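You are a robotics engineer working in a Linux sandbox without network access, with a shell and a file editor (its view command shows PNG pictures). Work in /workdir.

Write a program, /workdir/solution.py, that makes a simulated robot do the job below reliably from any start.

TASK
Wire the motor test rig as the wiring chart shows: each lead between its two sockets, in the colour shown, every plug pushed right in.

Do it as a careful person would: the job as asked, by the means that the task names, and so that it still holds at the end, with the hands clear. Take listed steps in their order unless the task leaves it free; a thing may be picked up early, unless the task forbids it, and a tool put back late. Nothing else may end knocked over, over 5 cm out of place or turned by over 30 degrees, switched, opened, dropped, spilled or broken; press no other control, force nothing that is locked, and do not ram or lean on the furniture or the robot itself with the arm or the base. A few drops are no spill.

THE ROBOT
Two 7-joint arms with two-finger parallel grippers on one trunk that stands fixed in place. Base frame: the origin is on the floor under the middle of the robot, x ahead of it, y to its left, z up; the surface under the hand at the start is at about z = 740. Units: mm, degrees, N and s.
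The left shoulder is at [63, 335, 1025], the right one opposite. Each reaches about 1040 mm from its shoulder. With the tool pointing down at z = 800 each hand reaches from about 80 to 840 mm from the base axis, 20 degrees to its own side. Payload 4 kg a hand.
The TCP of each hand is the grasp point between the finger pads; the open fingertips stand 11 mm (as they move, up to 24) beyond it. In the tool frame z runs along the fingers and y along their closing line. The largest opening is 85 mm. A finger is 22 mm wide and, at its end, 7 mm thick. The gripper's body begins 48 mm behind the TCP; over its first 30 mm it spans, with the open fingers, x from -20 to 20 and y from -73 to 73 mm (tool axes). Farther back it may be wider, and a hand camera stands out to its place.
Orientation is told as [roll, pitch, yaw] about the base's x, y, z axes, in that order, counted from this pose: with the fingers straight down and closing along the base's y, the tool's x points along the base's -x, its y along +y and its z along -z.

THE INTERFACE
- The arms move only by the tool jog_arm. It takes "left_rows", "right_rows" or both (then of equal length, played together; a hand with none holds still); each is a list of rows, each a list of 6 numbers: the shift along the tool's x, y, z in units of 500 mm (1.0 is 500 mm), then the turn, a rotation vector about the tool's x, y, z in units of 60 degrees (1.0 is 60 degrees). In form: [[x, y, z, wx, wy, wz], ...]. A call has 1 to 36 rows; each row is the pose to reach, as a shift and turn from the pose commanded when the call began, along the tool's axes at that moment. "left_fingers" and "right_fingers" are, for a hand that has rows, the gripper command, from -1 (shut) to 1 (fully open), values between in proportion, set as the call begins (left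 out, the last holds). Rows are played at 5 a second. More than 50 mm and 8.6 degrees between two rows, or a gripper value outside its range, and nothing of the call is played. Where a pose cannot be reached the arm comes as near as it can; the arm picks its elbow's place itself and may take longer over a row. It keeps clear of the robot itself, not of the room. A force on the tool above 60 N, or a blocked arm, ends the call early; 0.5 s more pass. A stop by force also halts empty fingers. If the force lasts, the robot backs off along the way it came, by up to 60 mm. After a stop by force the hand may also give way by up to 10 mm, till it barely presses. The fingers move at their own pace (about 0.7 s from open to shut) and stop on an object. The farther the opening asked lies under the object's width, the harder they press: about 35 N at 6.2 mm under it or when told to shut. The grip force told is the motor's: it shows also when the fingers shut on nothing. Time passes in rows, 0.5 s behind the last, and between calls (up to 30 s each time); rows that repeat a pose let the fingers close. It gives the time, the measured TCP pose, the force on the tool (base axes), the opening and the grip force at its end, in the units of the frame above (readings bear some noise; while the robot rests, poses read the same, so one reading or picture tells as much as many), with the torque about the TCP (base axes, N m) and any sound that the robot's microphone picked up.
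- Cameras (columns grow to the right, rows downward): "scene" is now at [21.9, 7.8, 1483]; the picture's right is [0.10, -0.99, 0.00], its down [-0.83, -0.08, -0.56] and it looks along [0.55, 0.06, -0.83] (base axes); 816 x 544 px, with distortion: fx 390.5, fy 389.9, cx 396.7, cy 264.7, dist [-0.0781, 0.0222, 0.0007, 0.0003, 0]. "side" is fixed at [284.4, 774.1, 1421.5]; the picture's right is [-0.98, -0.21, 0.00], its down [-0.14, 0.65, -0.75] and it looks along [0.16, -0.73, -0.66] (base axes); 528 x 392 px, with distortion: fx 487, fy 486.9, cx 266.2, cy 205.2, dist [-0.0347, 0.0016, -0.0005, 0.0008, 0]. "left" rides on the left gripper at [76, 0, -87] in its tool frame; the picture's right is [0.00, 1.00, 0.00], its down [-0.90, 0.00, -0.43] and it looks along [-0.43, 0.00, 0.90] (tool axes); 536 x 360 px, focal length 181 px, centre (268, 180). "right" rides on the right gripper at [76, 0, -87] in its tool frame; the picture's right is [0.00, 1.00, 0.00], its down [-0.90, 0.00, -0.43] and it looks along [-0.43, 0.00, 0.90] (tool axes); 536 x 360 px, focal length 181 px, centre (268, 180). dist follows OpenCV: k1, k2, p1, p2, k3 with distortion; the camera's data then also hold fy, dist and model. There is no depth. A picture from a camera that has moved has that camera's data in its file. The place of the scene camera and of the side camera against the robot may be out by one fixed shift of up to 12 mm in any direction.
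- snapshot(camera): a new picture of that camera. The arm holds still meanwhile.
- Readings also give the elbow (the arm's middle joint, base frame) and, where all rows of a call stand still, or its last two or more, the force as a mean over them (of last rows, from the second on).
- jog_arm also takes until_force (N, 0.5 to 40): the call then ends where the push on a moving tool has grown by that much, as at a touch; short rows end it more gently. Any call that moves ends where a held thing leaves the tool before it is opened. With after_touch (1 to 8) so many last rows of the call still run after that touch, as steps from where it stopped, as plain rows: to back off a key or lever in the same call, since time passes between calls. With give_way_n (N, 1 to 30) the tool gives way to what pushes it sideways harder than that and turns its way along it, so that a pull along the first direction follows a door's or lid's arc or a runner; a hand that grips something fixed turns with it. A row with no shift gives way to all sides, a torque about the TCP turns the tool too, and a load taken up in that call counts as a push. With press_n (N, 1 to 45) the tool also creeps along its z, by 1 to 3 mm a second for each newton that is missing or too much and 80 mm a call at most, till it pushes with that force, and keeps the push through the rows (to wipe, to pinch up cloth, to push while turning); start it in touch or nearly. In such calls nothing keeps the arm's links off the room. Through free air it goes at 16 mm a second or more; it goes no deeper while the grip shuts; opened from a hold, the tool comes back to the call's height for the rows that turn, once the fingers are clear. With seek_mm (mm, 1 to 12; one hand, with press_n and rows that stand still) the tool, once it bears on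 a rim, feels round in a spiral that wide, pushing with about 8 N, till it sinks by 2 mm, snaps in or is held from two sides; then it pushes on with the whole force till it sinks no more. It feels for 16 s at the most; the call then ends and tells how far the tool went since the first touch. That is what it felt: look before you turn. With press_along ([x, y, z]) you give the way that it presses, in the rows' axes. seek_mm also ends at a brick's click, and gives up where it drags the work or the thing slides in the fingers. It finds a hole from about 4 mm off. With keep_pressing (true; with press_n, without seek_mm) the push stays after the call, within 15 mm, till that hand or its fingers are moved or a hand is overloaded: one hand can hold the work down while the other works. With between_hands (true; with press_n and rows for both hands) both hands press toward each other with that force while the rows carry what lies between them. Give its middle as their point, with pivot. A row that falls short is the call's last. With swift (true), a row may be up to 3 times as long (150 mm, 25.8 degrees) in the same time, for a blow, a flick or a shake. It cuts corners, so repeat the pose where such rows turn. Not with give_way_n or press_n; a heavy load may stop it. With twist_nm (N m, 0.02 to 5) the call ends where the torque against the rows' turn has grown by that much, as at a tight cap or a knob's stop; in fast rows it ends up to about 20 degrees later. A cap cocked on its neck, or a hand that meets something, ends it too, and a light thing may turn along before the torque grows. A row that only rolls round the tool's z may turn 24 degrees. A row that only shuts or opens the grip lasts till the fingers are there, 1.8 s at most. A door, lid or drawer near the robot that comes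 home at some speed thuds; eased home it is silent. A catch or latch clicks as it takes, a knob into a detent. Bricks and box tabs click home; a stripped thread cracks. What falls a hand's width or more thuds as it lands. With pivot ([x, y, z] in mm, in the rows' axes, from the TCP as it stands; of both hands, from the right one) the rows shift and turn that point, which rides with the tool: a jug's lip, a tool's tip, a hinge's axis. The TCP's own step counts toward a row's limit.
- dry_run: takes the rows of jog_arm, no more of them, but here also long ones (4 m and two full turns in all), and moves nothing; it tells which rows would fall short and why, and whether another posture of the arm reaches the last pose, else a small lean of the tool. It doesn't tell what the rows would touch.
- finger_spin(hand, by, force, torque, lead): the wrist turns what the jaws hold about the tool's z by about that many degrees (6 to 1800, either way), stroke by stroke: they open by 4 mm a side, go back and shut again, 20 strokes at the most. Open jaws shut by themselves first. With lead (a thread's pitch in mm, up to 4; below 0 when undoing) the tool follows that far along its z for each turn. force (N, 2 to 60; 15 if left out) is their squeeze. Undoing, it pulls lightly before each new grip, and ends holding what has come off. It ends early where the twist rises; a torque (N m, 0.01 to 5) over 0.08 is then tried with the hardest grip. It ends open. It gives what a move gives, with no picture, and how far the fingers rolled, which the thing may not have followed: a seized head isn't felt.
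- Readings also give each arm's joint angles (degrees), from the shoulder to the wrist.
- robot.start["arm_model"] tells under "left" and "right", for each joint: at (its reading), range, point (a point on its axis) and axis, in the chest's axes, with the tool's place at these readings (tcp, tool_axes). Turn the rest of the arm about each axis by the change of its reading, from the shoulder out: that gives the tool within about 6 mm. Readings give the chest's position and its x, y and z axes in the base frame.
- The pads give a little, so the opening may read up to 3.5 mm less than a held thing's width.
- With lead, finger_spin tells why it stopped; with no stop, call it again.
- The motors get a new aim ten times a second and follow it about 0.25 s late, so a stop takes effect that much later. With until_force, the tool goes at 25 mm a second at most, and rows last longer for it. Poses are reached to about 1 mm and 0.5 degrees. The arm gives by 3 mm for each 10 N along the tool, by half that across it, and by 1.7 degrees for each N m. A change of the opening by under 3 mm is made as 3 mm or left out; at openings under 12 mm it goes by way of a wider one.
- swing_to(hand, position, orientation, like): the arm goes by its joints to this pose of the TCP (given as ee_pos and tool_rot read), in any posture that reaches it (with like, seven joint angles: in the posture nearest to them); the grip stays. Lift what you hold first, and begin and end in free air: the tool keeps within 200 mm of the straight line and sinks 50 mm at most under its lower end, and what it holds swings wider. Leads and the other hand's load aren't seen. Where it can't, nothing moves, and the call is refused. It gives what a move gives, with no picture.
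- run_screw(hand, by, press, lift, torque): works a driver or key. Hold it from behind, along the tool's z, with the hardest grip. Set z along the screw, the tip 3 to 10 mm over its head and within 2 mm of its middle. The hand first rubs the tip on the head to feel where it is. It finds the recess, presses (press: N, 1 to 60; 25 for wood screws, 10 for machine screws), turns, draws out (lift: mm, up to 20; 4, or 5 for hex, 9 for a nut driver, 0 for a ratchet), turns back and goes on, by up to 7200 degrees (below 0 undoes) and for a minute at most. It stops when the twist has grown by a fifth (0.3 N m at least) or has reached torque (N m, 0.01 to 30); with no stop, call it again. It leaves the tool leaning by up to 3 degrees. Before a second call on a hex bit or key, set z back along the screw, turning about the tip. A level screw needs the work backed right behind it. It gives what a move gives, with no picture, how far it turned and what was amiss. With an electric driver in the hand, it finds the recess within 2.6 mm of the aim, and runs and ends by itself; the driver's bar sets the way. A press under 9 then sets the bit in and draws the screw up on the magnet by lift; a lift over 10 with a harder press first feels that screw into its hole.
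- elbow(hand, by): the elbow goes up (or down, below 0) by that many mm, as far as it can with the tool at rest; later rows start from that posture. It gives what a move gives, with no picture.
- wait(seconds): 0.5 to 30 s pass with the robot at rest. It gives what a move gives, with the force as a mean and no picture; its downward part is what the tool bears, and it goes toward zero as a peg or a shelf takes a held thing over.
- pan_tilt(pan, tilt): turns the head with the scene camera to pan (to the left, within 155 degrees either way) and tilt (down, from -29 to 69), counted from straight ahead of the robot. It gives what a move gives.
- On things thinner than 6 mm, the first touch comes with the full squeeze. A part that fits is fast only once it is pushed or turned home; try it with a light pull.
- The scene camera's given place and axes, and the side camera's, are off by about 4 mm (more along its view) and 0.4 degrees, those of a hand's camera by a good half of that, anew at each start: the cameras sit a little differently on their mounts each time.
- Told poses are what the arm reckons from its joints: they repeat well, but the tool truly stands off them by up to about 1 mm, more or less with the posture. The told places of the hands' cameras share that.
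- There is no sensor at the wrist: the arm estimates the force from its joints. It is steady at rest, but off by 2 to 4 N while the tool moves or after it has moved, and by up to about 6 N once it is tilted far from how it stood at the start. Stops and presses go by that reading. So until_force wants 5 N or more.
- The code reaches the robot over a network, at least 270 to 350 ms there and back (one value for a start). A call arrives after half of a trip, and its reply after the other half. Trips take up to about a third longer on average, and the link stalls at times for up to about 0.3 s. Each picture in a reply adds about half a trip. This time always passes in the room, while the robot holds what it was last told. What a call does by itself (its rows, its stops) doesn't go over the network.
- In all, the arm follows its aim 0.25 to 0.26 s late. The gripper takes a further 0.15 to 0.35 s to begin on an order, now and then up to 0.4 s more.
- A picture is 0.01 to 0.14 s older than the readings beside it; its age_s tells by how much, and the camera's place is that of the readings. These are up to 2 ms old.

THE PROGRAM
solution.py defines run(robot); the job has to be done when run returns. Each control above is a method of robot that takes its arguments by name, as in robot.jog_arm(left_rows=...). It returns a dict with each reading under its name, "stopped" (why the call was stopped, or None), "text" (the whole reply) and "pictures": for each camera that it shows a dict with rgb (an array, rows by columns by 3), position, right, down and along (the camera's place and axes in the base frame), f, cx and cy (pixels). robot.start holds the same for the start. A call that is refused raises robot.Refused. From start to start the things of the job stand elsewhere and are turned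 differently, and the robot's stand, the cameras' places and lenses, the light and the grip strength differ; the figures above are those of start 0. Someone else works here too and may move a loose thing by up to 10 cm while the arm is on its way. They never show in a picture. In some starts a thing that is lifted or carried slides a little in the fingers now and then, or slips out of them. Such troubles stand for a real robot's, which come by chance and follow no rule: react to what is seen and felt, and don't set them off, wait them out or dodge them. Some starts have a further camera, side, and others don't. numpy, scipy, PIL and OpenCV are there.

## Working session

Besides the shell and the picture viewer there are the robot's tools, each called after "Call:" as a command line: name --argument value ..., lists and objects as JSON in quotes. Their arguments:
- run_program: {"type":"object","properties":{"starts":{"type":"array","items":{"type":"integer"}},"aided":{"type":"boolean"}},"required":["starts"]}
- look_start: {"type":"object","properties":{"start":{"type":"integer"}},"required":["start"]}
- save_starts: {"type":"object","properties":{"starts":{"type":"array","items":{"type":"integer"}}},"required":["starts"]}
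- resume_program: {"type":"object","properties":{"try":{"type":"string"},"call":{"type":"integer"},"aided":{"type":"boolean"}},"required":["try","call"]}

Start 0 reads:
t: 0.0
left_ee_pos: [552.1, 371.5, 1011.5]
left_tool_rot: [0.1, 0.0, 0.1]
left_wrist_force: [0.0, 0.0, 0.0]
left_ft_torque: [0.0, 0.0, 0.0]
left_opening: 85.2
left_finger_force: 0.1
left_joint angles: [29.4, 35.8, 61.6, 79.4, -31.2, 82.9, -148.9]
left_elbow: [281.9, 214.9, 1363.0]
right_ee_pos: [450.6, -93.8, 1053.2]
right_tool_rot: [0.0, 0.0, -0.1]
right_wrist_force: [0.0, 0.0, 0.0]
right_ft_torque: [0.0, 0.0, 0.0]
right_opening: 85.2
right_finger_force: 0.1
right_joint angles: [13.8, 22.7, -26.1, 79.2, 9.9, 80.3, 140.1]
right_elbow: [215.9, -297.9, 1414.0]
chest position: [-0.0, -0.0, 1024.7]
chest axes: [[1.0, 0.0, 0.0], [0.0, 1.0, 0.0], [0.0, 0.0, 1.0]]
head pan, tilt: [5.7, 56.1]
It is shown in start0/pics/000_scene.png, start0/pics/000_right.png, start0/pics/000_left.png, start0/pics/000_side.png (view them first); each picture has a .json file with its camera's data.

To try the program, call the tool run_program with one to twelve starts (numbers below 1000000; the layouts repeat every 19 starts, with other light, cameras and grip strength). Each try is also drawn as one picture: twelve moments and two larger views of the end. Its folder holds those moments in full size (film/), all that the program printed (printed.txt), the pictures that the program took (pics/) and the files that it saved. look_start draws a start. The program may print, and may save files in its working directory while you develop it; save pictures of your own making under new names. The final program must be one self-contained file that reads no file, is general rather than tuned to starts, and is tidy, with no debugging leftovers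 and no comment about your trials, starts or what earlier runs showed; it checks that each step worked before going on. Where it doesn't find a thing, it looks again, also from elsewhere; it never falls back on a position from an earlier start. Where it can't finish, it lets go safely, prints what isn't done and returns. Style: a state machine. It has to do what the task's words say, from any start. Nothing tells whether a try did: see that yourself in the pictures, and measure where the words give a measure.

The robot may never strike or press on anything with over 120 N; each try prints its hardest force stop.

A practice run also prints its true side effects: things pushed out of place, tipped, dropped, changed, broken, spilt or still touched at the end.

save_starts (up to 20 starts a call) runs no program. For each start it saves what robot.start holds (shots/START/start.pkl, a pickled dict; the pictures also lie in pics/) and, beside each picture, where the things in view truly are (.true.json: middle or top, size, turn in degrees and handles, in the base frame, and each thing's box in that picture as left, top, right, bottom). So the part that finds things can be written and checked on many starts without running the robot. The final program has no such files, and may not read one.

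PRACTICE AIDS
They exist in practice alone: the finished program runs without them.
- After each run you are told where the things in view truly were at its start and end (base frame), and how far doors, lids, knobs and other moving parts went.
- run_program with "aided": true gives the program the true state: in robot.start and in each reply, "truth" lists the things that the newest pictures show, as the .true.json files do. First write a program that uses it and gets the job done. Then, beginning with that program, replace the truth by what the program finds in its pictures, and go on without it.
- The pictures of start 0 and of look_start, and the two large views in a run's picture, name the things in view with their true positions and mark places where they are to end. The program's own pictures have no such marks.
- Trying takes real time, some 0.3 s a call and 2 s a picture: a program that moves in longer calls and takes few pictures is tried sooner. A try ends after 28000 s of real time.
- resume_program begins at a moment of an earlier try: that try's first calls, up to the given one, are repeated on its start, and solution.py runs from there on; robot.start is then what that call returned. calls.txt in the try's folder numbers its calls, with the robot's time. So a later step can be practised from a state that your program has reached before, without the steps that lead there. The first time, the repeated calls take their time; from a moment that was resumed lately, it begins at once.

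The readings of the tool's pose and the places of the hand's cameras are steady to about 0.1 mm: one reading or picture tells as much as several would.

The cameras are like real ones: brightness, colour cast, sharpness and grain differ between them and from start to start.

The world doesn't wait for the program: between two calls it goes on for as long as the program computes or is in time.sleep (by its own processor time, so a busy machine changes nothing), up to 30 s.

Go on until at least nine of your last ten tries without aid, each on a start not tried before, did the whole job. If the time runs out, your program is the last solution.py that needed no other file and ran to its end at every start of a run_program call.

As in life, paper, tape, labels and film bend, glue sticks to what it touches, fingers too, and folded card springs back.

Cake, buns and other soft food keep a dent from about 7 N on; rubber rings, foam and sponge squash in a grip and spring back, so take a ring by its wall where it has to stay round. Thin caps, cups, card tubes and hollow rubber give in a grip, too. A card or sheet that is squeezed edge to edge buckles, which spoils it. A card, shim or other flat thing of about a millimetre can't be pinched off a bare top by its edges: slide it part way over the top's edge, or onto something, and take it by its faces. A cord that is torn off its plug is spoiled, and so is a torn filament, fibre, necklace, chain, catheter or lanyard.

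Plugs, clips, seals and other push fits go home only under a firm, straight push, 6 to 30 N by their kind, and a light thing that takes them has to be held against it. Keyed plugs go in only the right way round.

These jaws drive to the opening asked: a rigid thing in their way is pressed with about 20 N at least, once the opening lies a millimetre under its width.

```bash
cd /workdir; ls -laR . | head -60; cat start0/pics/*.json; nproc; free -g; python3 -V; pip list 2>/dev/null
```

```text
.:
total 16
drwxr-xr-x  4 agent agent 4096 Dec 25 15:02 .
drwxr-xr-x 22 root  root  4096 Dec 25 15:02 ..
drwxr-xr-x  2 agent agent 4096 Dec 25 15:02 pics
drwxr-xr-x  3 agent agent 4096 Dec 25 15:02 start0

./pics:
total 8
drwxr-xr-x 2 agent agent 4096 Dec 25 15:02 .
drwxr-xr-x 4 agent agent 4096 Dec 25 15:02 ..

./start0:
total 12
drwxr-xr-x 3 agent agent 4096 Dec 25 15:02 .
drwxr-xr-x 4 agent agent 4096 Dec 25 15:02 ..
drwxr-xr-x 2 agent agent 4096 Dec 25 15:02 pics

./start0/pics:
total 1604
drwxr-xr-x 2 agent agent   4096 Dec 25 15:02 .
drwxr-xr-x 3 agent agent   4096 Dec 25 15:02 ..
-rw-r--r-- 1 agent agent    192 Jan  1  1970 000_left.json
-rw-r--r-- 1 agent agent 341099 Jan  1  1970 000_left.png
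-rw-r--r-- 1 agent agent    193 Jan  1  1970 000_right.json
-rw-r--r-- 1 agent agent 261440 Jan  1  1970 000_right.png
-rw-r--r-- 1 agent agent    270 Jan  1  1970 000_scene.json
-rw-r--r-- 1 agent agent 665156 Jan  1  1970 000_scene.png
-rw-r--r-- 1 agent agent    275 Jan  1  1970 000_side.json
-rw-r--r-- 1 agent agent 340651 Jan  1  1970 000_side.png
{"position": [477.3, 372.5, 1098.7], "right": [-0.002, 1.0, 0.0021], "down": [0.9023, 0.0008, 0.4311], "along": [0.4311, 0.0028, -0.9023], "f": 181.2, "cx": 268.0, "cy": 180.0, "age_s": 0.079}{"position": [375.3, -92.6, 1139.9], "right": [0.0005, 1.0, 0.0011], "down": [0.9021, -0.0009, 0.4315], "along": [0.4315, 0.0008, -0.9021], "f": 181.2, "cx": 268.0, "cy": 180.0, "age_s": 0.099}{"position": [21.9, 7.8, 1483.0], "right": [0.1001, -0.995, 0.0], "down": [-0.8263, -0.0831, -0.5571], "along": [0.5543, 0.0558, -0.8304], "f": 390.5, "cx": 396.7, "cy": 264.7, "fy": 389.9, "dist": [-0.0781, 0.0222, 0.0007, 0.0003, 0], "model": "radial", "age_s": 0.088}{"position": [284.4, 774.1, 1421.5], "right": [-0.9768, -0.2141, 0.0], "down": [-0.1418, 0.6468, -0.7493], "along": [0.1604, -0.732, -0.6622], "f": 487.0, "cx": 266.2, "cy": 205.2, "fy": 486.9, "dist": [-0.0347, 0.0016, -0.0005, 0.0008, 0], "model": "radial", "age_s": 0.079}2
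               total        used        free      shared  buff/cache   available
Mem:               3           0           3           0           0           3
Swap:              0           0           0
Python 3.13.15
```

View /workdir/start0/pics/000_scene.png

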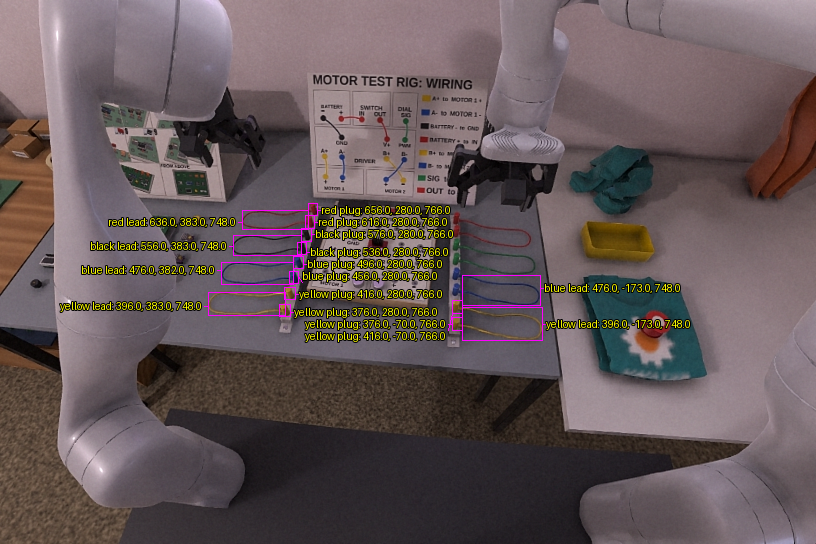

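View /workdir/start0/pics/000_right.png

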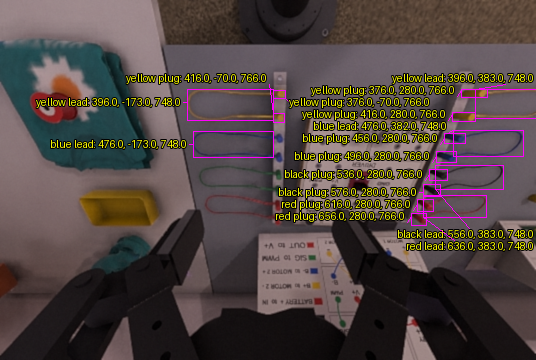

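View /workdir/start0/pics/000_left.png

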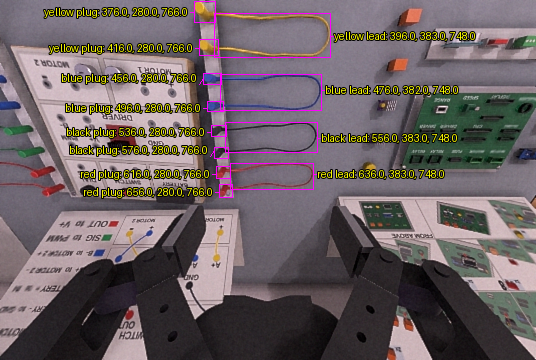

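View /workdir/start0/pics/000_side.png

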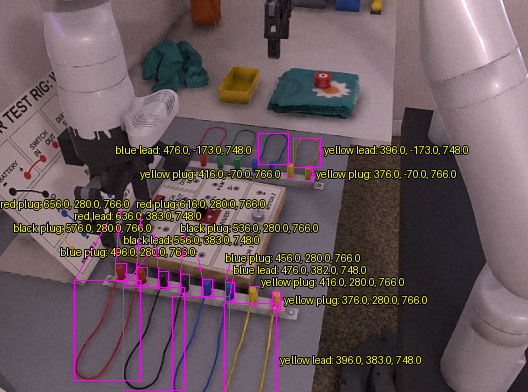

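Call:
save_starts --starts '[0,1,2,3,4,5,6,7,8,9,10,11,12,13,14,15,16,17,18]'

```text
shots/0: start.pkl, pics/000_scene.true.json, pics/000_right.true.json, pics/000_left.true.json, pics/000_side.true.json
shots/1: start.pkl, pics/000_scene.true.json, pics/000_right.true.json, pics/000_left.true.json, pics/000_side.true.json
shots/2: start.pkl, pics/000_scene.true.json, pics/000_right.true.json, pics/000_left.true.json, pics/000_side.true.json
shots/3: start.pkl, pics/000_scene.true.json, pics/000_right.true.json, pics/000_left.true.json, pics/000_side.true.json
shots/4: start.pkl, pics/000_scene.true.json, pics/000_right.true.json, pics/000_left.true.json, pics/000_side.true.json
shots/5: start.pkl, pics/000_scene.true.json, pics/000_right.true.json, pics/000_left.true.json, pics/000_side.true.json
shots/6: start.pkl, pics/000_scene.true.json, pics/000_right.true.json, pics/000_left.true.json, pics/000_side.true.json
shots/7: start.pkl, pics/000_scene.true.json, pics/000_right.true.json, pics/000_left.true.json, pics/000_side.true.json
shots/8: start.pkl, pics/000_scene.true.json, pics/000_right.true.json, pics/000_left.true.json, pics/000_side.true.json
shots/9: start.pkl, pics/000_scene.true.json, pics/000_right.true.json, pics/000_left.true.json, pics/000_side.true.json
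shots/10: start.pkl, pics/000_scene.true.json, pics/000_right.true.json, pics/000_left.true.json, pics/000_side.true.json
shots/11: start.pkl, pics/000_scene.true.json, pics/000_right.true.json, pics/000_left.true.json, pics/000_side.true.json
shots/12: start.pkl, pics/000_scene.true.json, pics/000_right.true.json, pics/000_left.true.json, pics/000_side.true.json
shots/13: start.pkl, pics/000_scene.true.json, pics/000_right.true.json, pics/000_left.true.json, pics/000_side.true.json
shots/14: start.pkl, pics/000_scene.true.json, pics/000_right.true.json, pics/000_left.true.json, pics/000_side.true.json
shots/15: start.pkl, pics/000_scene.true.json, pics/000_right.true.json, pics/000_left.true.json, pics/000_side.true.json
shots/16: start.pkl, pics/000_scene.true.json, pics/000_right.true.json, pics/000_left.true.json, pics/000_side.true.json
shots/17: start.pkl, pics/000_scene.true.json, pics/000_right.true.json, pics/000_left.true.json, pics/000_side.true.json
shots/18: start.pkl, pics/000_scene.true.json, pics/000_right.true.json, pics/000_left.true.json, pics/000_side.true.json
```

```bash
cd /workdir; python3 -c "
import numpy, scipy, cv2, PIL
print(numpy.__version__, scipy.__version__, cv2.__version__, PIL.__version__)"; ls shots shots/0 shots/0/pics; fc-list | head; find / -name "*.ttf" 2>/dev/null | head
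```

```text
2.3.5 1.16.1 4.12.0 12.3.0
shots:
0
1
10
11
12
13
14
15
16
17
18
2
3
4
5
6
7
8
9

shots/0:
pics
start.pkl

shots/0/pics:
000_left.json
000_left.png
000_left.true.json
000_right.json
000_right.png
000_right.true.json
000_scene.json
000_scene.png
000_scene.true.json
000_side.json
000_side.png
000_side.true.json
```

```bash
cd /workdir; cat shots/0/pics/000_scene.true.json; echo; cat shots/0/pics/000_left.true.json; echo; python3 -c "
import pickle
d=pickle.load(open('shots/0/start.pkl','rb'))
for k,v in d.items():
    if k=='pictures':
        for c,p in v.items(): print(c,{a:(b if a!='rgb' else b.shape) for a,b in p.items()})
    else: print(k,v)
"
```

```text
{"time_s": 0.0, "things": [{"name": "yellow lead", "centre": [396.0, 383.0, 748.0], "corners": [[378.0, 459.0, 742.0], [376.0, 292.0, 766.0], [416.0, 292.0, 766.0], [413.0, 458.0, 742.0]], "top_z": 767.0, "box": [208, 292, 285, 315]}, {"name": "yellow plug", "centre": [376.0, 280.0, 766.0], "size": [13.0, 13.0, 47.0], "yaw": 90.0, "tilt": 0, "foot_top_z": [743.0, 790.0], "box": [279, 304, 290, 316]}, {"name": "yellow plug", "centre": [416.0, 280.0, 766.0], "size": [13.0, 13.0, 47.0], "yaw": 90.0, "tilt": 0, "foot_top_z": [743.0, 790.0], "box": [284, 287, 295, 299]}, {"name": "blue lead", "centre": [476.0, 382.0, 748.0], "corners": [[459.0, 458.0, 742.0], [456.0, 292.0, 766.0], [496.0, 292.0, 766.0], [494.0, 454.0, 742.0]], "top_z": 767.0, "box": [221, 262, 293, 284]}, {"name": "blue plug", "centre": [456.0, 280.0, 766.0], "size": [13.0, 13.0, 47.0], "yaw": 90.0, "tilt": 0, "foot_top_z": [743.0, 790.0], "box": [289, 271, 298, 283]}, {"name": "blue plug", "centre": [496.0, 280.0, 766.0], "size": [13.0, 13.0, 47.0], "yaw": 90.0, "tilt": 0, "foot_top_z": [743.0, 790.0], "box": [293, 256, 303, 268]}, {"name":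 "black lead", "centre": [556.0, 383.0, 748.0], "corners": [[535.0, 456.0, 742.0], [536.0, 292.0, 766.0], [576.0, 292.0, 766.0], [572.0, 457.0, 742.0]], "top_z": 767.0, "box": [233, 235, 301, 255]}, {"name": "black plug", "centre": [536.0, 280.0, 766.0], "size": [13.0, 13.0, 47.0], "yaw": 90.0, "tilt": 0, "foot_top_z": [743.0, 790.0], "box": [297, 242, 306, 254]}, {"name": "black plug", "centre": [576.0, 280.0, 766.0], "size": [13.0, 13.0, 47.0], "yaw": 90.0, "tilt": 0, "foot_top_z": [743.0, 790.0], "box": [301, 228, 311, 241]}, {"name": "red lead", "centre": [636.0, 383.0, 748.0], "corners": [[621.0, 461.0, 742.0], [616.0, 292.0, 766.0], [656.0, 292.0, 766.0], [654.0, 459.0, 742.0]], "top_z": 767.0, "box": [242, 210, 308, 229]}, {"name": "red plug", "centre": [616.0, 280.0, 766.0], "size": [13.0, 13.0, 47.0], "yaw": 90.0, "tilt": 0, "foot_top_z": [743.0, 790.0], "box": [305, 215, 314, 228]}, {"name": "red plug", "centre": [656.0, 280.0, 766.0], "size": [13.0, 13.0, 47.0], "yaw": 90.0, "tilt": 0, "foot_top_z": [743.0, 790.0], "box": [308, 203, 317, 215]}, {"name": "yellow lead", "centre": [396.0, -173.0, 748.0], "corners": [[376.0, -82.0, 766.0], [379.0, -248.0, 742.0], [413.0, -248.0, 742.0], [416.0, -82.0, 766.0]], "top_z": 767.0, "box": [462, 307, 542, 340]}, {"name": "yellow plug", "centre": [376.0, -70.0, 766.0], "size": [13.0, 13.0, 47.0], "yaw": -90.0, "tilt": 0, "foot_top_z": [743.0, 790.0], "box": [452, 317, 462, 330]}, {"name": "yellow plug", "centre": [416.0, -70.0, 766.0], "size": [13.0, 13.0, 47.0], "yaw": -90.0, "tilt": 0, "foot_top_z": [743.0, 790.0], "box": [452, 300, 462, 313]}, {"name": "blue lead", "centre": [476.0, -173.0, 748.0], "corners": [[456.0, -82.0, 766.0], [458.0, -249.0, 742.0], [492.0, -253.0, 742.0], [496.0, -82.0, 766.0]], "top_z": 767.0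, "box": [462, 275, 540, 305]}]}
{"time_s": 0.0, "things": [{"name": "yellow lead", "centre": [396.0, 383.0, 748.0], "corners": [[378.0, 459.0, 742.0], [376.0, 292.0, 766.0], [416.0, 292.0, 766.0], [413.0, 458.0, 742.0]], "top_z": 767.0, "box": [214, 13, 330, 57]}, {"name": "yellow plug", "centre": [376.0, 280.0, 766.0], "size": [13.0, 13.0, 47.0], "yaw": 90.0, "tilt": 0, "foot_top_z": [743.0, 790.0], "box": [194, 1, 215, 22]}, {"name": "yellow plug", "centre": [416.0, 280.0, 766.0], "size": [13.0, 13.0, 47.0], "yaw": 90.0, "tilt": 0, "foot_top_z": [743.0, 790.0], "box": [199, 39, 218, 55]}, {"name": "blue lead", "centre": [476.0, 382.0, 748.0], "corners": [[459.0, 458.0, 742.0], [456.0, 292.0, 766.0], [496.0, 292.0, 766.0], [494.0, 454.0, 742.0]], "top_z": 767.0, "box": [220, 74, 321, 110]}, {"name": "blue plug", "centre": [456.0, 280.0, 766.0], "size": [13.0, 13.0, 47.0], "yaw": 90.0, "tilt": 0, "foot_top_z": [743.0, 790.0], "box": [203, 73, 221, 84]}, {"name": "blue plug", "centre": [496.0, 280.0, 766.0], "size": [13.0, 13.0, 47.0], "yaw": 90.0, "tilt": 0, "foot_top_z": [743.0, 790.0], "box": [207, 101, 223, 111]}, {"name": "black lead", "centre": [556.0, 383.0, 748.0], "corners": [[535.0, 456.0, 742.0], [536.0, 292.0, 766.0], [576.0, 292.0, 766.0], [572.0, 457.0, 742.0]], "top_z": 767.0, "box": [225, 122, 317, 152]}, {"name": "black plug", "centre": [536.0, 280.0, 766.0], "size": [13.0, 13.0, 47.0], "yaw": 90.0, "tilt": 0, "foot_top_z": [743.0, 790.0], "box": [211, 125, 226, 136]}, {"name": "black plug", "centre": [576.0, 280.0, 766.0], "size": [13.0, 13.0, 47.0], "yaw": 90.0, "tilt": 0, "foot_top_z": [743.0, 790.0], "box": [214, 147, 228, 158]}, {"name": "red lead", "centre": [636.0, 383.0, 748.0], "corners": [[621.0, 461.0, 742.0], [616.0, 292.0, 766.0], [656.0, 292.0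, 766.0], [654.0, 459.0, 742.0]], "top_z": 767.0, "box": [230, 163, 313, 189]}, {"name": "red plug", "centre": [616.0, 280.0, 766.0], "size": [13.0, 13.0, 47.0], "yaw": 90.0, "tilt": 0, "foot_top_z": [743.0, 790.0], "box": [216, 166, 230, 178]}, {"name": "red plug", "centre": [656.0, 280.0, 766.0], "size": [13.0, 13.0, 47.0], "yaw": 90.0, "tilt": 0, "foot_top_z": [743.0, 790.0], "box": [219, 184, 232, 197]}, {"name": "yellow lead", "centre": [396.0, -173.0, 748.0], "corners": [[376.0, -82.0, 766.0], [379.0, -248.0, 742.0], [413.0, -248.0, 742.0], [416.0, -82.0, 766.0]], "top_z": 767.0}, {"name": "yellow plug", "centre": [376.0, -70.0, 766.0], "size": [13.0, 13.0, 47.0], "yaw": -90.0, "tilt": 0, "foot_top_z": [743.0, 790.0]}, {"name": "yellow plug", "centre": [416.0, -70.0, 766.0], "size": [13.0, 13.0, 47.0], "yaw": -90.0, "tilt": 0, "foot_top_z": [743.0, 790.0]}, {"name": "blue lead", "centre": [476.0, -173.0, 748.0], "corners": [[456.0, -82.0, 766.0], [458.0, -249.0, 742.0], [492.0, -253.0, 742.0], [496.0, -82.0, 766.0]], "top_z": 767.0}]}
stopped None
text t: 0.0
left_ee_pos: [552.1, 371.5, 1011.5]
left_tool_rot: [0.1, 0.0, 0.1]
left_wrist_force: [0.0, 0.0, 0.0]
left_ft_torque: [0.0, 0.0, 0.0]
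left_opening: 85.2
left_finger_force: 0.1
left_joint angles: [29.4, 35.8, 61.6, 79.4, -31.2, 82.9, -148.9]
left_elbow: [281.9, 214.9, 1363.0]
right_ee_pos: [450.6, -93.8, 1053.2]
right_tool_rot: [0.0, 0.0, -0.1]
right_wrist_force: [0.0, 0.0, 0.0]
right_ft_torque: [0.0, 0.0, 0.0]
right_opening: 85.2
right_finger_force: 0.1
right_joint angles: [13.8, 22.7, -26.1, 79.2, 9.9, 80.3, 140.1]
right_elbow: [215.9, -297.9, 1414.0]
chest position: [-0.0, -0.0, 1024.7]
chest axes: [[1.0, 0.0, 0.0], [0.0, 1.0, 0.0], [0.0, 0.0, 1.0]]
head pan, tilt: [5.7, 56.1]
t 0.0
left_ee_pos [552.1, 371.5, 1011.5]
left_tool_rot [0.1, 0.0, 0.1]
left_wrist_force [0.0, 0.0, 0.0]
left_ft_torque [0.0, 0.0, 0.0]
left_opening 85.2
left_finger_force 0.1
left_joint angles [29.4, 35.8, 61.6, 79.4, -31.2, 82.9, -148.9]
left_elbow [281.9, 214.9, 1363.0]
right_ee_pos [450.6, -93.8, 1053.2]
right_tool_rot [0.0, 0.0, -0.1]
right_wrist_force [0.0, 0.0, 0.0]
right_ft_torque [0.0, 0.0, 0.0]
right_opening 85.2
right_finger_force 0.1
right_joint angles [13.8, 22.7, -26.1, 79.2, 9.9, 80.3, 140.1]
right_elbow [215.9, -297.9, 1414.0]
chest position [-0.0, -0.0, 1024.7]
chest axes [[1.0, 0.0, 0.0], [0.0, 1.0, 0.0], [0.0, 0.0, 1.0]]
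head pan, tilt [5.7, 56.1]
scene {'position': array([  21.9,    7.8, 1483. ]), 'right': array([ 0.1001, -0.995 ,  0.    ]), 'down': array([-0.8263, -0.0831, -0.5571]), 'along': array([ 0.5543,  0.0558, -0.8304]), 'f': 390.5, 'cx': 396.7, 'cy': 264.7, 'fy': 389.9, 'dist': array([-0.0781,  0.0222,  0.0007,  0.0003,  0.    ]), 'model': 'radial', 'age_s': 0.088, 'rgb': (544, 816, 3)}
right {'position': array([ 375.3,  -92.6, 1139.9]), 'right': array([5.0e-04, 1.0e+00, 1.1e-03]), 'down': array([ 9.021e-01, -9.000e-04,  4.315e-01]), 'along': array([ 4.315e-01,  8.000e-04, -9.021e-01]), 'f': 181.2, 'cx': 268.0, 'cy': 180.0, 'age_s': 0.099, 'rgb': (360, 536, 3)}
left {'position': array([ 477.3,  372.5, 1098.7]), 'right': array([-0.002 ,  1.    ,  0.0021]), 'down': array([9.023e-01, 8.000e-04, 4.311e-01]), 'along': array([ 0.4311,  0.0028, -0.9023]), 'f': 181.2, 'cx': 268.0, 'cy': 180.0, 'age_s': 0.079, 'rgb': (360, 536, 3)}
side {'position': array([ 284.4,  774.1, 1421.5]), 'right': array([-0.9768, -0.2141,  0.    ]), 'down': array([-0.1418,  0.6468, -0.7493]), 'along': array([ 0.1604, -0.732 , -0.6622]), 'f': 487.0, 'cx': 266.2, 'cy': 205.2, 'fy': 486.9, 'dist': array([-0.0347,  0.0016, -0.0005,  0.0008,  0.    ]), 'model': 'radial', 'age_s': 0.079, 'rgb': (392, 528, 3)}
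arm_model {'left': {'at': [29.41, 35.75, 61.62, 79.37, -31.15, 82.88, -148.87], 'range': [[-175.0, 175.0], [-126.0, 126.0], [-175.0, 175.0], [2.0, 145.0], [-175.0, 175.0], [-117.0, 117.0], [-175.0, 175.0]], 'point': [[60.0, 330.0, -128.4], [62.6, 334.7, 0.0], [172.9, 279.9, 170.7], [282.4, 214.6, 338.2], [461.8, 316.9, 309.2], [551.8, 371.3, 296.2], [551.9, 371.3, 128.7]], 'axis': [[0.0, 0.0, -1.0], [0.491, 0.8711, 0.0], [0.509, -0.2869, 0.8115], [-0.3886, 0.7646, 0.5141], [0.8488, 0.5142, -0.1232], [-0.5181, 0.8553, 0.0009], [0.0002, 0.0011, -1.0]], 'slides': [False, False, False, False, False, False, False], 'tcp': [552.0, 371.5, -13.3], 'tool_axes': [[-1.0, -0.0014, -0.0002], [-0.0014, 1.0, 0.0011], [0.0002, 0.0011, -1.0]]}, 'right': {'at': [13.84, 22.69, -26.09, 79.18, 9.91, 80.35, 140.11], 'range': [[-175.0, 175.0], [-126.0, 126.0], [-175.0, 175.0], [2.0, 145.0], [-175.0, 175.0], [-117.0, 117.0], [-175.0, 175.0]], 'point': [[60.0, -330.0, -128.4], [61.3, -335.2, 0.0], [141.6, -322.0, 194.1], [216.5, -297.7, 389.3], [370.4, -161.1, 355.6], [450.5, -94.1, 337.9], [450.5, -93.9, 170.4]], 'axis': [[0.0, 0.0, 1.0], [-0.2392, 0.971, 0.0], [-0.3745, -0.0922, -0.9226], [-0.6088, 0.775, 0.1696], [-0.7572, -0.6315, 0.167], [-0.6405, 0.768, -0.0001], [-0.0006, -0.0003, 1.0]], 'slides': [False, False, False, False, False, False, False], 'tcp': [450.6, -93.8, 28.4], 'tool_axes': [[-1.0, 0.0012, -0.0006], [0.0012, 1.0, 0.0003], [0.0006, 0.0003, -1.0]]}}
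```

```bash
cd /workdir; mkdir -p v; python3 -c "
import cv2,numpy as np
ims=[cv2.imread(f'shots/{i}/pics/000_scene.png') for i in range(19)]
print([i.shape for i in ims])
for k in range(4):
    s=ims[k*6:k*6+6]
    while len(s)<6: s.append(np.zeros_like(ims[0]))
    cv2.imwrite(f'v/m{k}.png',np.vstack([np.hstack(s[0:2]),np.hstack(s[2:4]),np.hstack(s[4:6])]))
cv2.imwrite('v/a.png',cv2.resize(ims[0][50:370,190:570],None,fx=4,fy=4,interpolation=cv2.INTER_CUBIC))
"
```

```text
[(544, 816, 3), (544, 816, 3), (544, 816, 3), (544, 816, 3), (544, 816, 3), (544, 816, 3), (544, 816, 3), (544, 816, 3), (544, 816, 3), (544, 816, 3), (544, 816, 3), (544, 816, 3), (544, 816, 3), (544, 816, 3), (544, 816, 3), (544, 816, 3), (544, 816, 3), (544, 816, 3), (544, 816, 3)]
```

View /workdir/v/a.png

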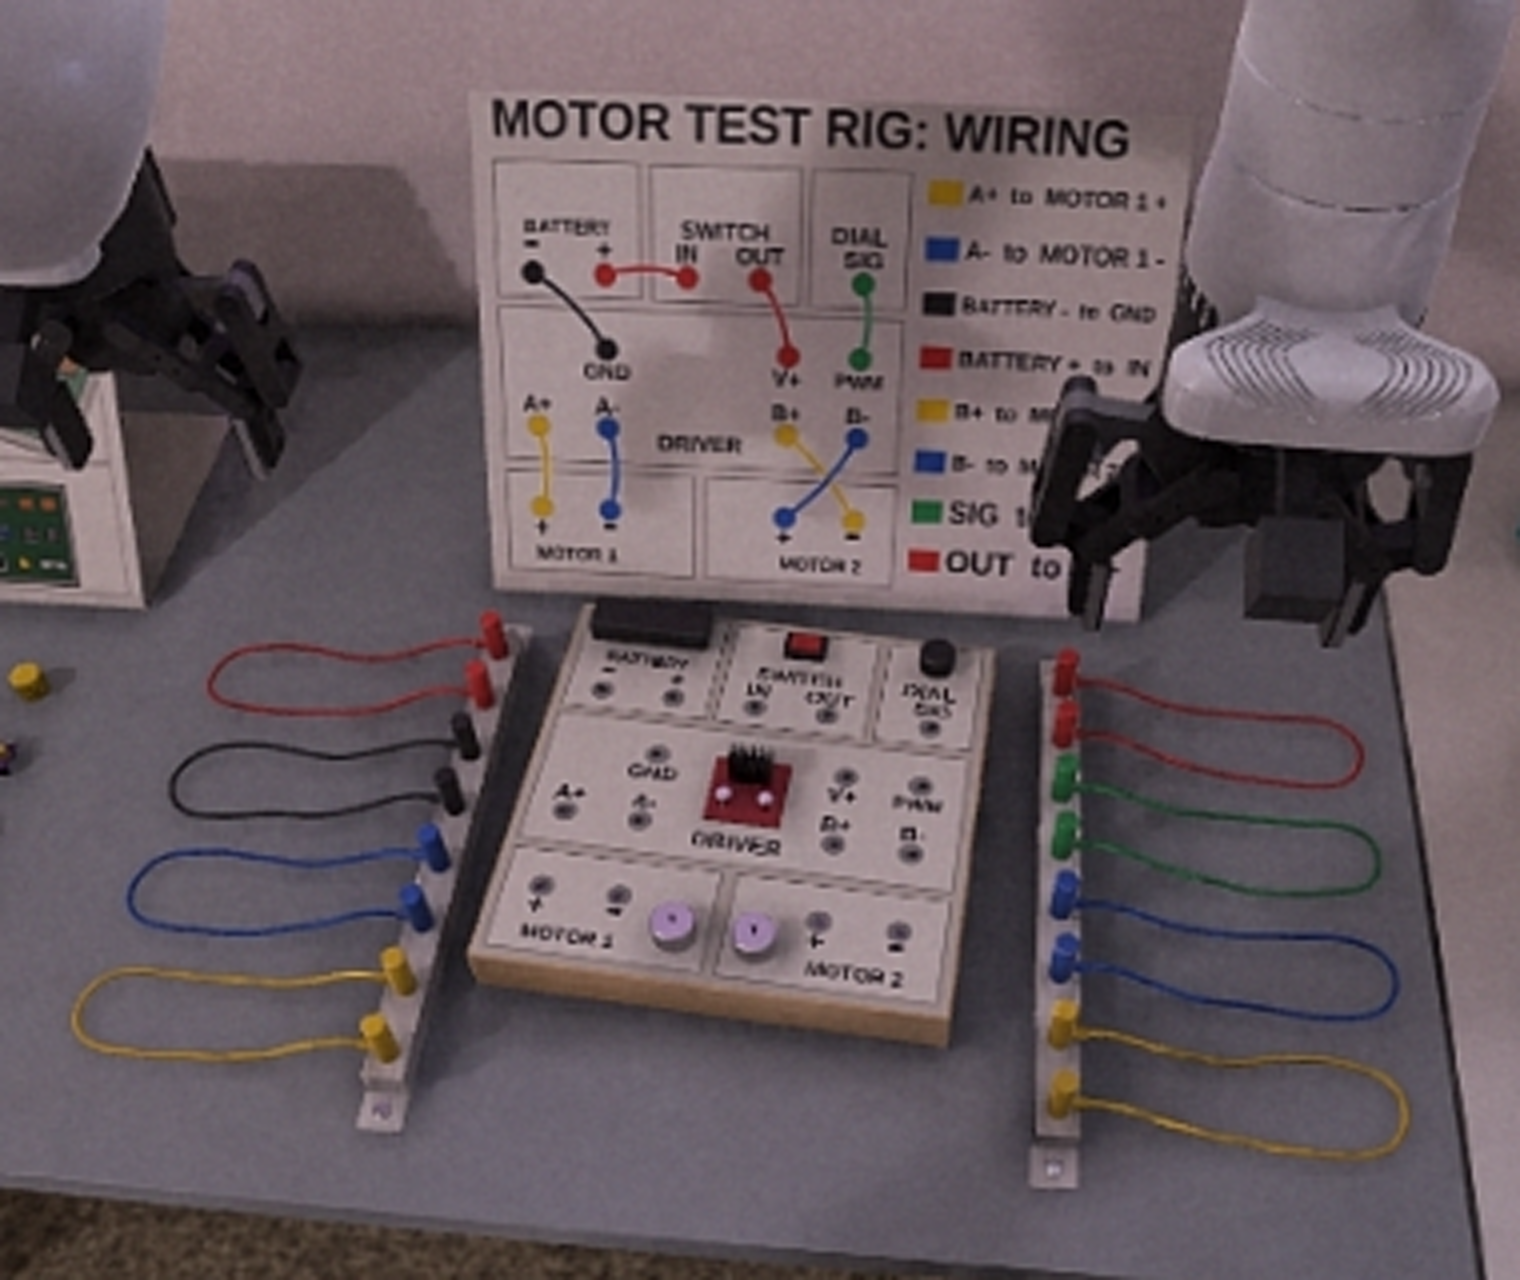

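View /workdir/v/m0.png

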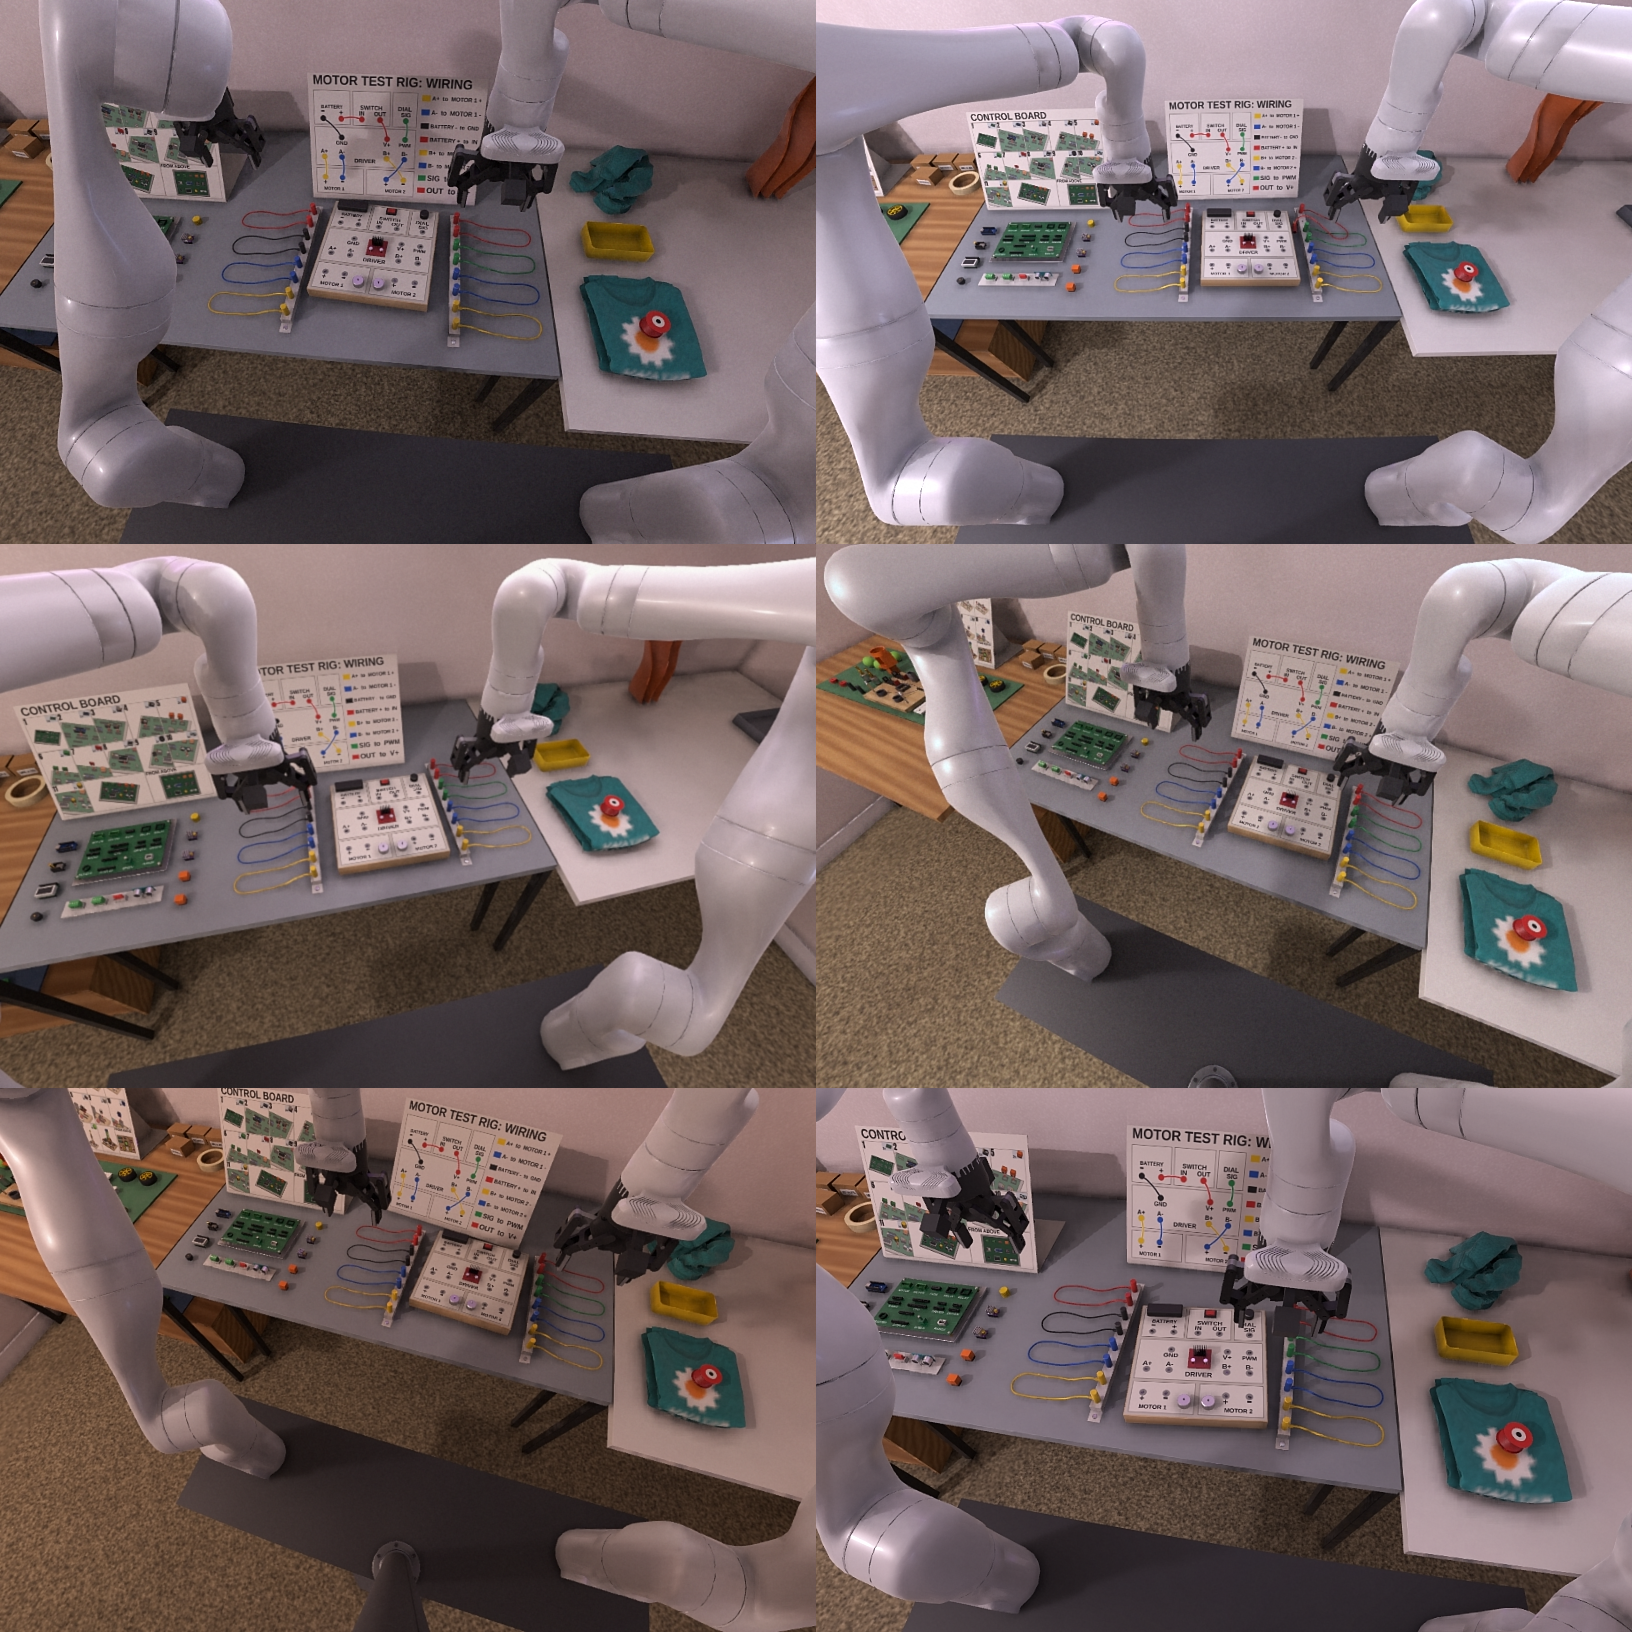

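```bash
cd /workdir; cat > common.py <<'E'
import pickle, json, numpy as np, cv2
def load(i): return pickle.load(open(f'/workdir/shots/{i}/start.pkl','rb'))
def truth(i):
    out={}
    for c in ('scene','left','right','side'):
        try: t=json.load(open(f'/workdir/shots/{i}/pics/000_{c}.true.json'))['things']
        except Exception: continue
        for x in t: out[(x['name'],tuple(x['centre']))]=x
    return list(out.values())
def project(p,P):
    P=np.asarray(P,float); d=P-np.asarray(p['position'])
    z=d@np.asarray(p['along']); x=d@np.asarray(p['right'])/z; y=d@np.asarray(p['down'])/z
    if 'dist' in p:
        k1,k2,p1,p2,k3=p['dist']; r=x*x+y*y; g=1+k1*r+k2*r*r+k3*r**3
        x,y=x*g+2*p1*x*y+p2*(r+2*x*x), y*g+p1*(r+2*y*y)+2*p2*x*y
    return np.stack([p['f']*x+p['cx'],p.get('fy',p['f'])*y+p['cy']],-1)
def warp(p,o,u,v,w,h):
    a,b=np.meshgrid(np.arange(w),np.arange(h))
    P=np.asarray(o)+a[...,None]*np.asarray(u)+b[...,None]*np.asarray(v)
    m=project(p,P).astype(np.float32)
    return cv2.remap(np.ascontiguousarray(p['rgb']),m[...,0],m[...,1],cv2.INTER_CUBIC)
E
python3 -c "
from common import *
for i in range(19):
    d=load(i); T=truth(i)
    print(i,d['left_ee_pos'],d['right_ee_pos'],d['left_tool_rot'],d['right_tool_rot'],d['head pan, tilt'],list(d['pictures']), d['chest position'])
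    print('   ',[(t['name'][:3],[int(c) for c in t['centre']],t.get('yaw')) for t in T if 'plug' in t['name']][::3], set(t['name'] for t in T if 'plug' not in t['name'] and 'lead' not in t['name']))
"
```

```text
0 [552.1, 371.5, 1011.5] [450.6, -93.8, 1053.2] [0.1, 0.0, 0.1] [0.0, 0.0, -0.1] [5.7, 56.1] ['scene', 'right', 'left', 'side'] [-0.0, -0.0, 1024.7]
    [('yel', [376, 280, 766], 90.0), ('blu', [496, 280, 766], 90.0), ('red', [616, 280, 766], 90.0), ('yel', [416, -70, 766], -90.0)] set()
1 [523.9, 144.7, 1014.9] [475.5, -263.7, 1061.8] [0.1, -0.1, 0.0] [0.0, 0.0, 0.0] [0.3, 52.4] ['scene', 'right', 'left', 'side'] [-0.1, 0.1, 1024.7]
    [('yel', [526, 80, 766], 90.0), ('blu', [646, 80, 766], 90.0), ('red', [766, 80, 766], 90.0), ('yel', [566, -270, 766], -90.0)] set()
2 [449.0, 98.3, 1045.9] [468.0, -277.0, 1013.3] [0.0, 0.0, 0.0] [0.0, -0.1, 0.0] [-11.9, 50.5] ['scene', 'right', 'left', 'side'] [0.2, 0.0, 1024.6]
    [('yel', [476, 80, 766], 90.0), ('blu', [596, 80, 766], 90.0), ('red', [716, 80, 766], 90.0), ('yel', [516, -270, 766], -90.0)] set()
3 [456.9, 293.7, 1049.4] [452.2, -81.9, 1041.4] [0.0, 0.0, 0.1] [0.0, 0.0, 0.0] [23.1, 54.5] ['scene', 'right', 'left', 'side'] [0.0, -0.1, 1024.8]
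    [('yel', [426, 230, 766], 90.0), ('blu', [546, 230, 766], 90.0), ('red', [666, 230, 766], 90.0), ('yel', [466, -120, 766], -90.0)] set()
4 [482.6, 249.3, 1040.5] [429.2, -165.0, 1086.6] [0.0, 0.0, 0.0] [0.0, 0.0, 0.0] [17.0, 62.5] ['scene', 'right', 'left', 'side'] [-0.1, -0.1, 1024.7]
    [('yel', [476, 180, 766], 90.0), ('blu', [596, 180, 766], 90.0), ('red', [716, 180, 766], 90.0), ('yel', [516, -170, 766], -90.0)] set()
5 [499.6, 441.1, 1015.8] [375.4, -21.2, 1053.9] [0.1, 0.0, -0.1] [0.0, -0.1, 0.1] [8.9, 55.6] ['scene', 'right', 'left', 'side'] [0.1, -0.0, 1024.9]
    [('yel', [376, 280, 766], 90.0), ('blu', [496, 280, 766], 90.0), ('red', [616, 280, 766], 90.0), ('yel', [416, -70, 766], -90.0)] set()
6 [465.8, 280.5, 1092.0] [415.9, -196.7, 1073.7] [0.0, -0.1, 0.1] [0.1, -0.2, 0.0] [-2.2, 52.7] ['scene', 'right', 'left', 'side'] [-0.0, -0.1, 1024.5]
    [('yel', [476, 180, 766], 90.0), ('blu', [596, 180, 766], 90.0), ('red', [716, 180, 766], 90.0), ('yel', [516, -170, 766], -90.0)] set()
7 [458.5, 292.6, 1060.4] [527.2, -132.3, 989.9] [0.1, 0.0, 0.1] [0.1, 0.0, 0.1] [3.6, 52.0] ['scene', 'right', 'left', 'side'] [-0.1, -0.1, 1025.0]
    [('yel', [476, 230, 766], 90.0), ('blu', [596, 230, 766], 90.0), ('red', [716, 230, 766], 90.0), ('yel', [516, -120, 766], -90.0)] set()
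8 [415.4, 350.8, 1086.3] [373.5, -43.8, 1051.3] [0.0, 0.0, 0.1] [-0.1, 0.0, 0.1] [21.4, 56.4] ['scene', 'right', 'left', 'side'] [-0.0, 0.1, 1024.8]
    [('yel', [376, 280, 766], 90.0), ('blu', [496, 280, 766], 90.0), ('red', [616, 280, 766], 90.0), ('yel', [416, -70, 766], -90.0)] set()
9 [550.4, 403.6, 1024.4] [455.0, -68.4, 1019.2] [0.0, 0.0, 0.0] [0.1, -0.1, 0.0] [1.6, 55.9] ['scene', 'right', 'left', 'side'] [-0.1, -0.0, 1024.8]
    [('yel', [376, 230, 766], 90.0), ('blu', [496, 230, 766], 90.0), ('red', [616, 230, 766], 90.0), ('yel', [416, -120, 766], -90.0)] set()
10 [486.6, 241.5, 1014.7] [519.9, -157.2, 1003.6] [0.0, 0.0, 0.0] [0.2, 0.0, 0.1] [-10.4, 58.4] ['scene', 'right', 'left', 'side'] [0.1, 0.1, 1024.7]
    [('yel', [476, 180, 766], 90.0), ('blu', [596, 180, 766], 90.0), ('red', [716, 180, 766], 90.0), ('yel', [516, -170, 766], -90.0)] set()
11 [484.8, 245.2, 1042.3] [506.9, -197.0, 1000.6] [0.0, 0.0, 0.0] [-0.1, 0.0, 0.0] [-0.9, 52.4] ['scene', 'right', 'left', 'side'] [0.1, 0.0, 1024.8]
    [('yel', [476, 180, 766], 90.0), ('blu', [596, 180, 766], 90.0), ('red', [716, 180, 766], 90.0), ('yel', [516, -170, 766], -90.0)] set()
12 [507.4, 194.9, 1028.5] [433.6, -151.0, 1074.1] [0.0, -0.1, 0.0] [0.0, 0.2, 0.0] [3.2, 54.0] ['scene', 'right', 'left', 'side'] [0.0, 0.1, 1024.6]
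    [('yel', [426, 180, 766], 90.0), ('blu', [546, 180, 766], 90.0), ('red', [666, 180, 766], 90.0), ('yel', [466, -170, 766], -90.0)] set()
13 [451.7, 87.9, 1071.3] [469.2, -274.4, 1080.0] [0.0, 0.0, 0.1] [0.0, 0.0, 0.0] [-11.8, 55.0] ['scene', 'right', 'left', 'side'] [-0.1, -0.0, 1024.7]
    [('yel', [426, 80, 766], 90.0), ('blu', [546, 80, 766], 90.0), ('red', [666, 80, 766], 90.0), ('yel', [466, -270, 766], -90.0)] set()
14 [502.9, 299.7, 1042.6] [429.9, -163.0, 1088.9] [0.0, 0.0, 0.1] [0.0, 0.0, 0.0] [-1.7, 53.3] ['scene', 'right', 'left', 'side'] [0.0, -0.1, 1024.7]
    [('yel', [426, 180, 766], 90.0), ('blu', [546, 180, 766], 90.0), ('red', [666, 180, 766], 90.0), ('yel', [466, -170, 766], -90.0)] set()
15 [443.7, 121.8, 1054.4] [427.4, -169.1, 1063.9] [0.0, 0.0, 0.0] [0.0, 0.0, 0.0] [-9.6, 58.4] ['scene', 'right', 'left', 'side'] [0.0, 0.2, 1024.9]
    [('yel', [426, 130, 766], 90.0), ('blu', [546, 130, 766], 90.0), ('red', [660, 105, 746], -120.0), ('yel', [466, -220, 766], -90.0)] set()
16 [485.5, 243.8, 1020.0] [434.2, -149.7, 1070.4] [0.0, 0.0, 0.0] [0.0, 0.1, 0.1] [5.1, 56.2] ['scene', 'right', 'left', 'side'] [0.0, 0.0, 1024.8]
    [('yel', [376, 230, 766], 90.0), ('blu', [496, 230, 766], 90.0), ('red', [616, 230, 766], 90.0), ('yel', [416, -120, 766], -90.0)] set()
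17 [422.8, 181.3, 1097.6] [422.2, -180.9, 1068.9] [0.0, 0.0, 0.0] [0.1, 0.0, 0.0] [-4.8, 54.3] ['scene', 'right', 'left', 'side'] [0.1, 0.1, 1024.8]
    [('yel', [426, 180, 766], 90.0), ('blu', [546, 180, 766], 90.0), ('red', [666, 180, 766], 90.0), ('yel', [466, -170, 766], -90.0)] set()
18 [439.2, 136.8, 1063.8] [478.9, -256.3, 1054.4] [0.0, 0.0, 0.0] [0.1, -0.1, 0.0] [-11.9, 59.4] ['scene', 'right', 'left', 'side'] [0.2, 0.2, 1024.8]
    [('yel', [326, 80, 766], 90.0), ('blu', [446, 80, 766], 90.0), ('red', [566, 80, 766], 90.0), ('yel', [366, -270, 766], -90.0)] set()
```

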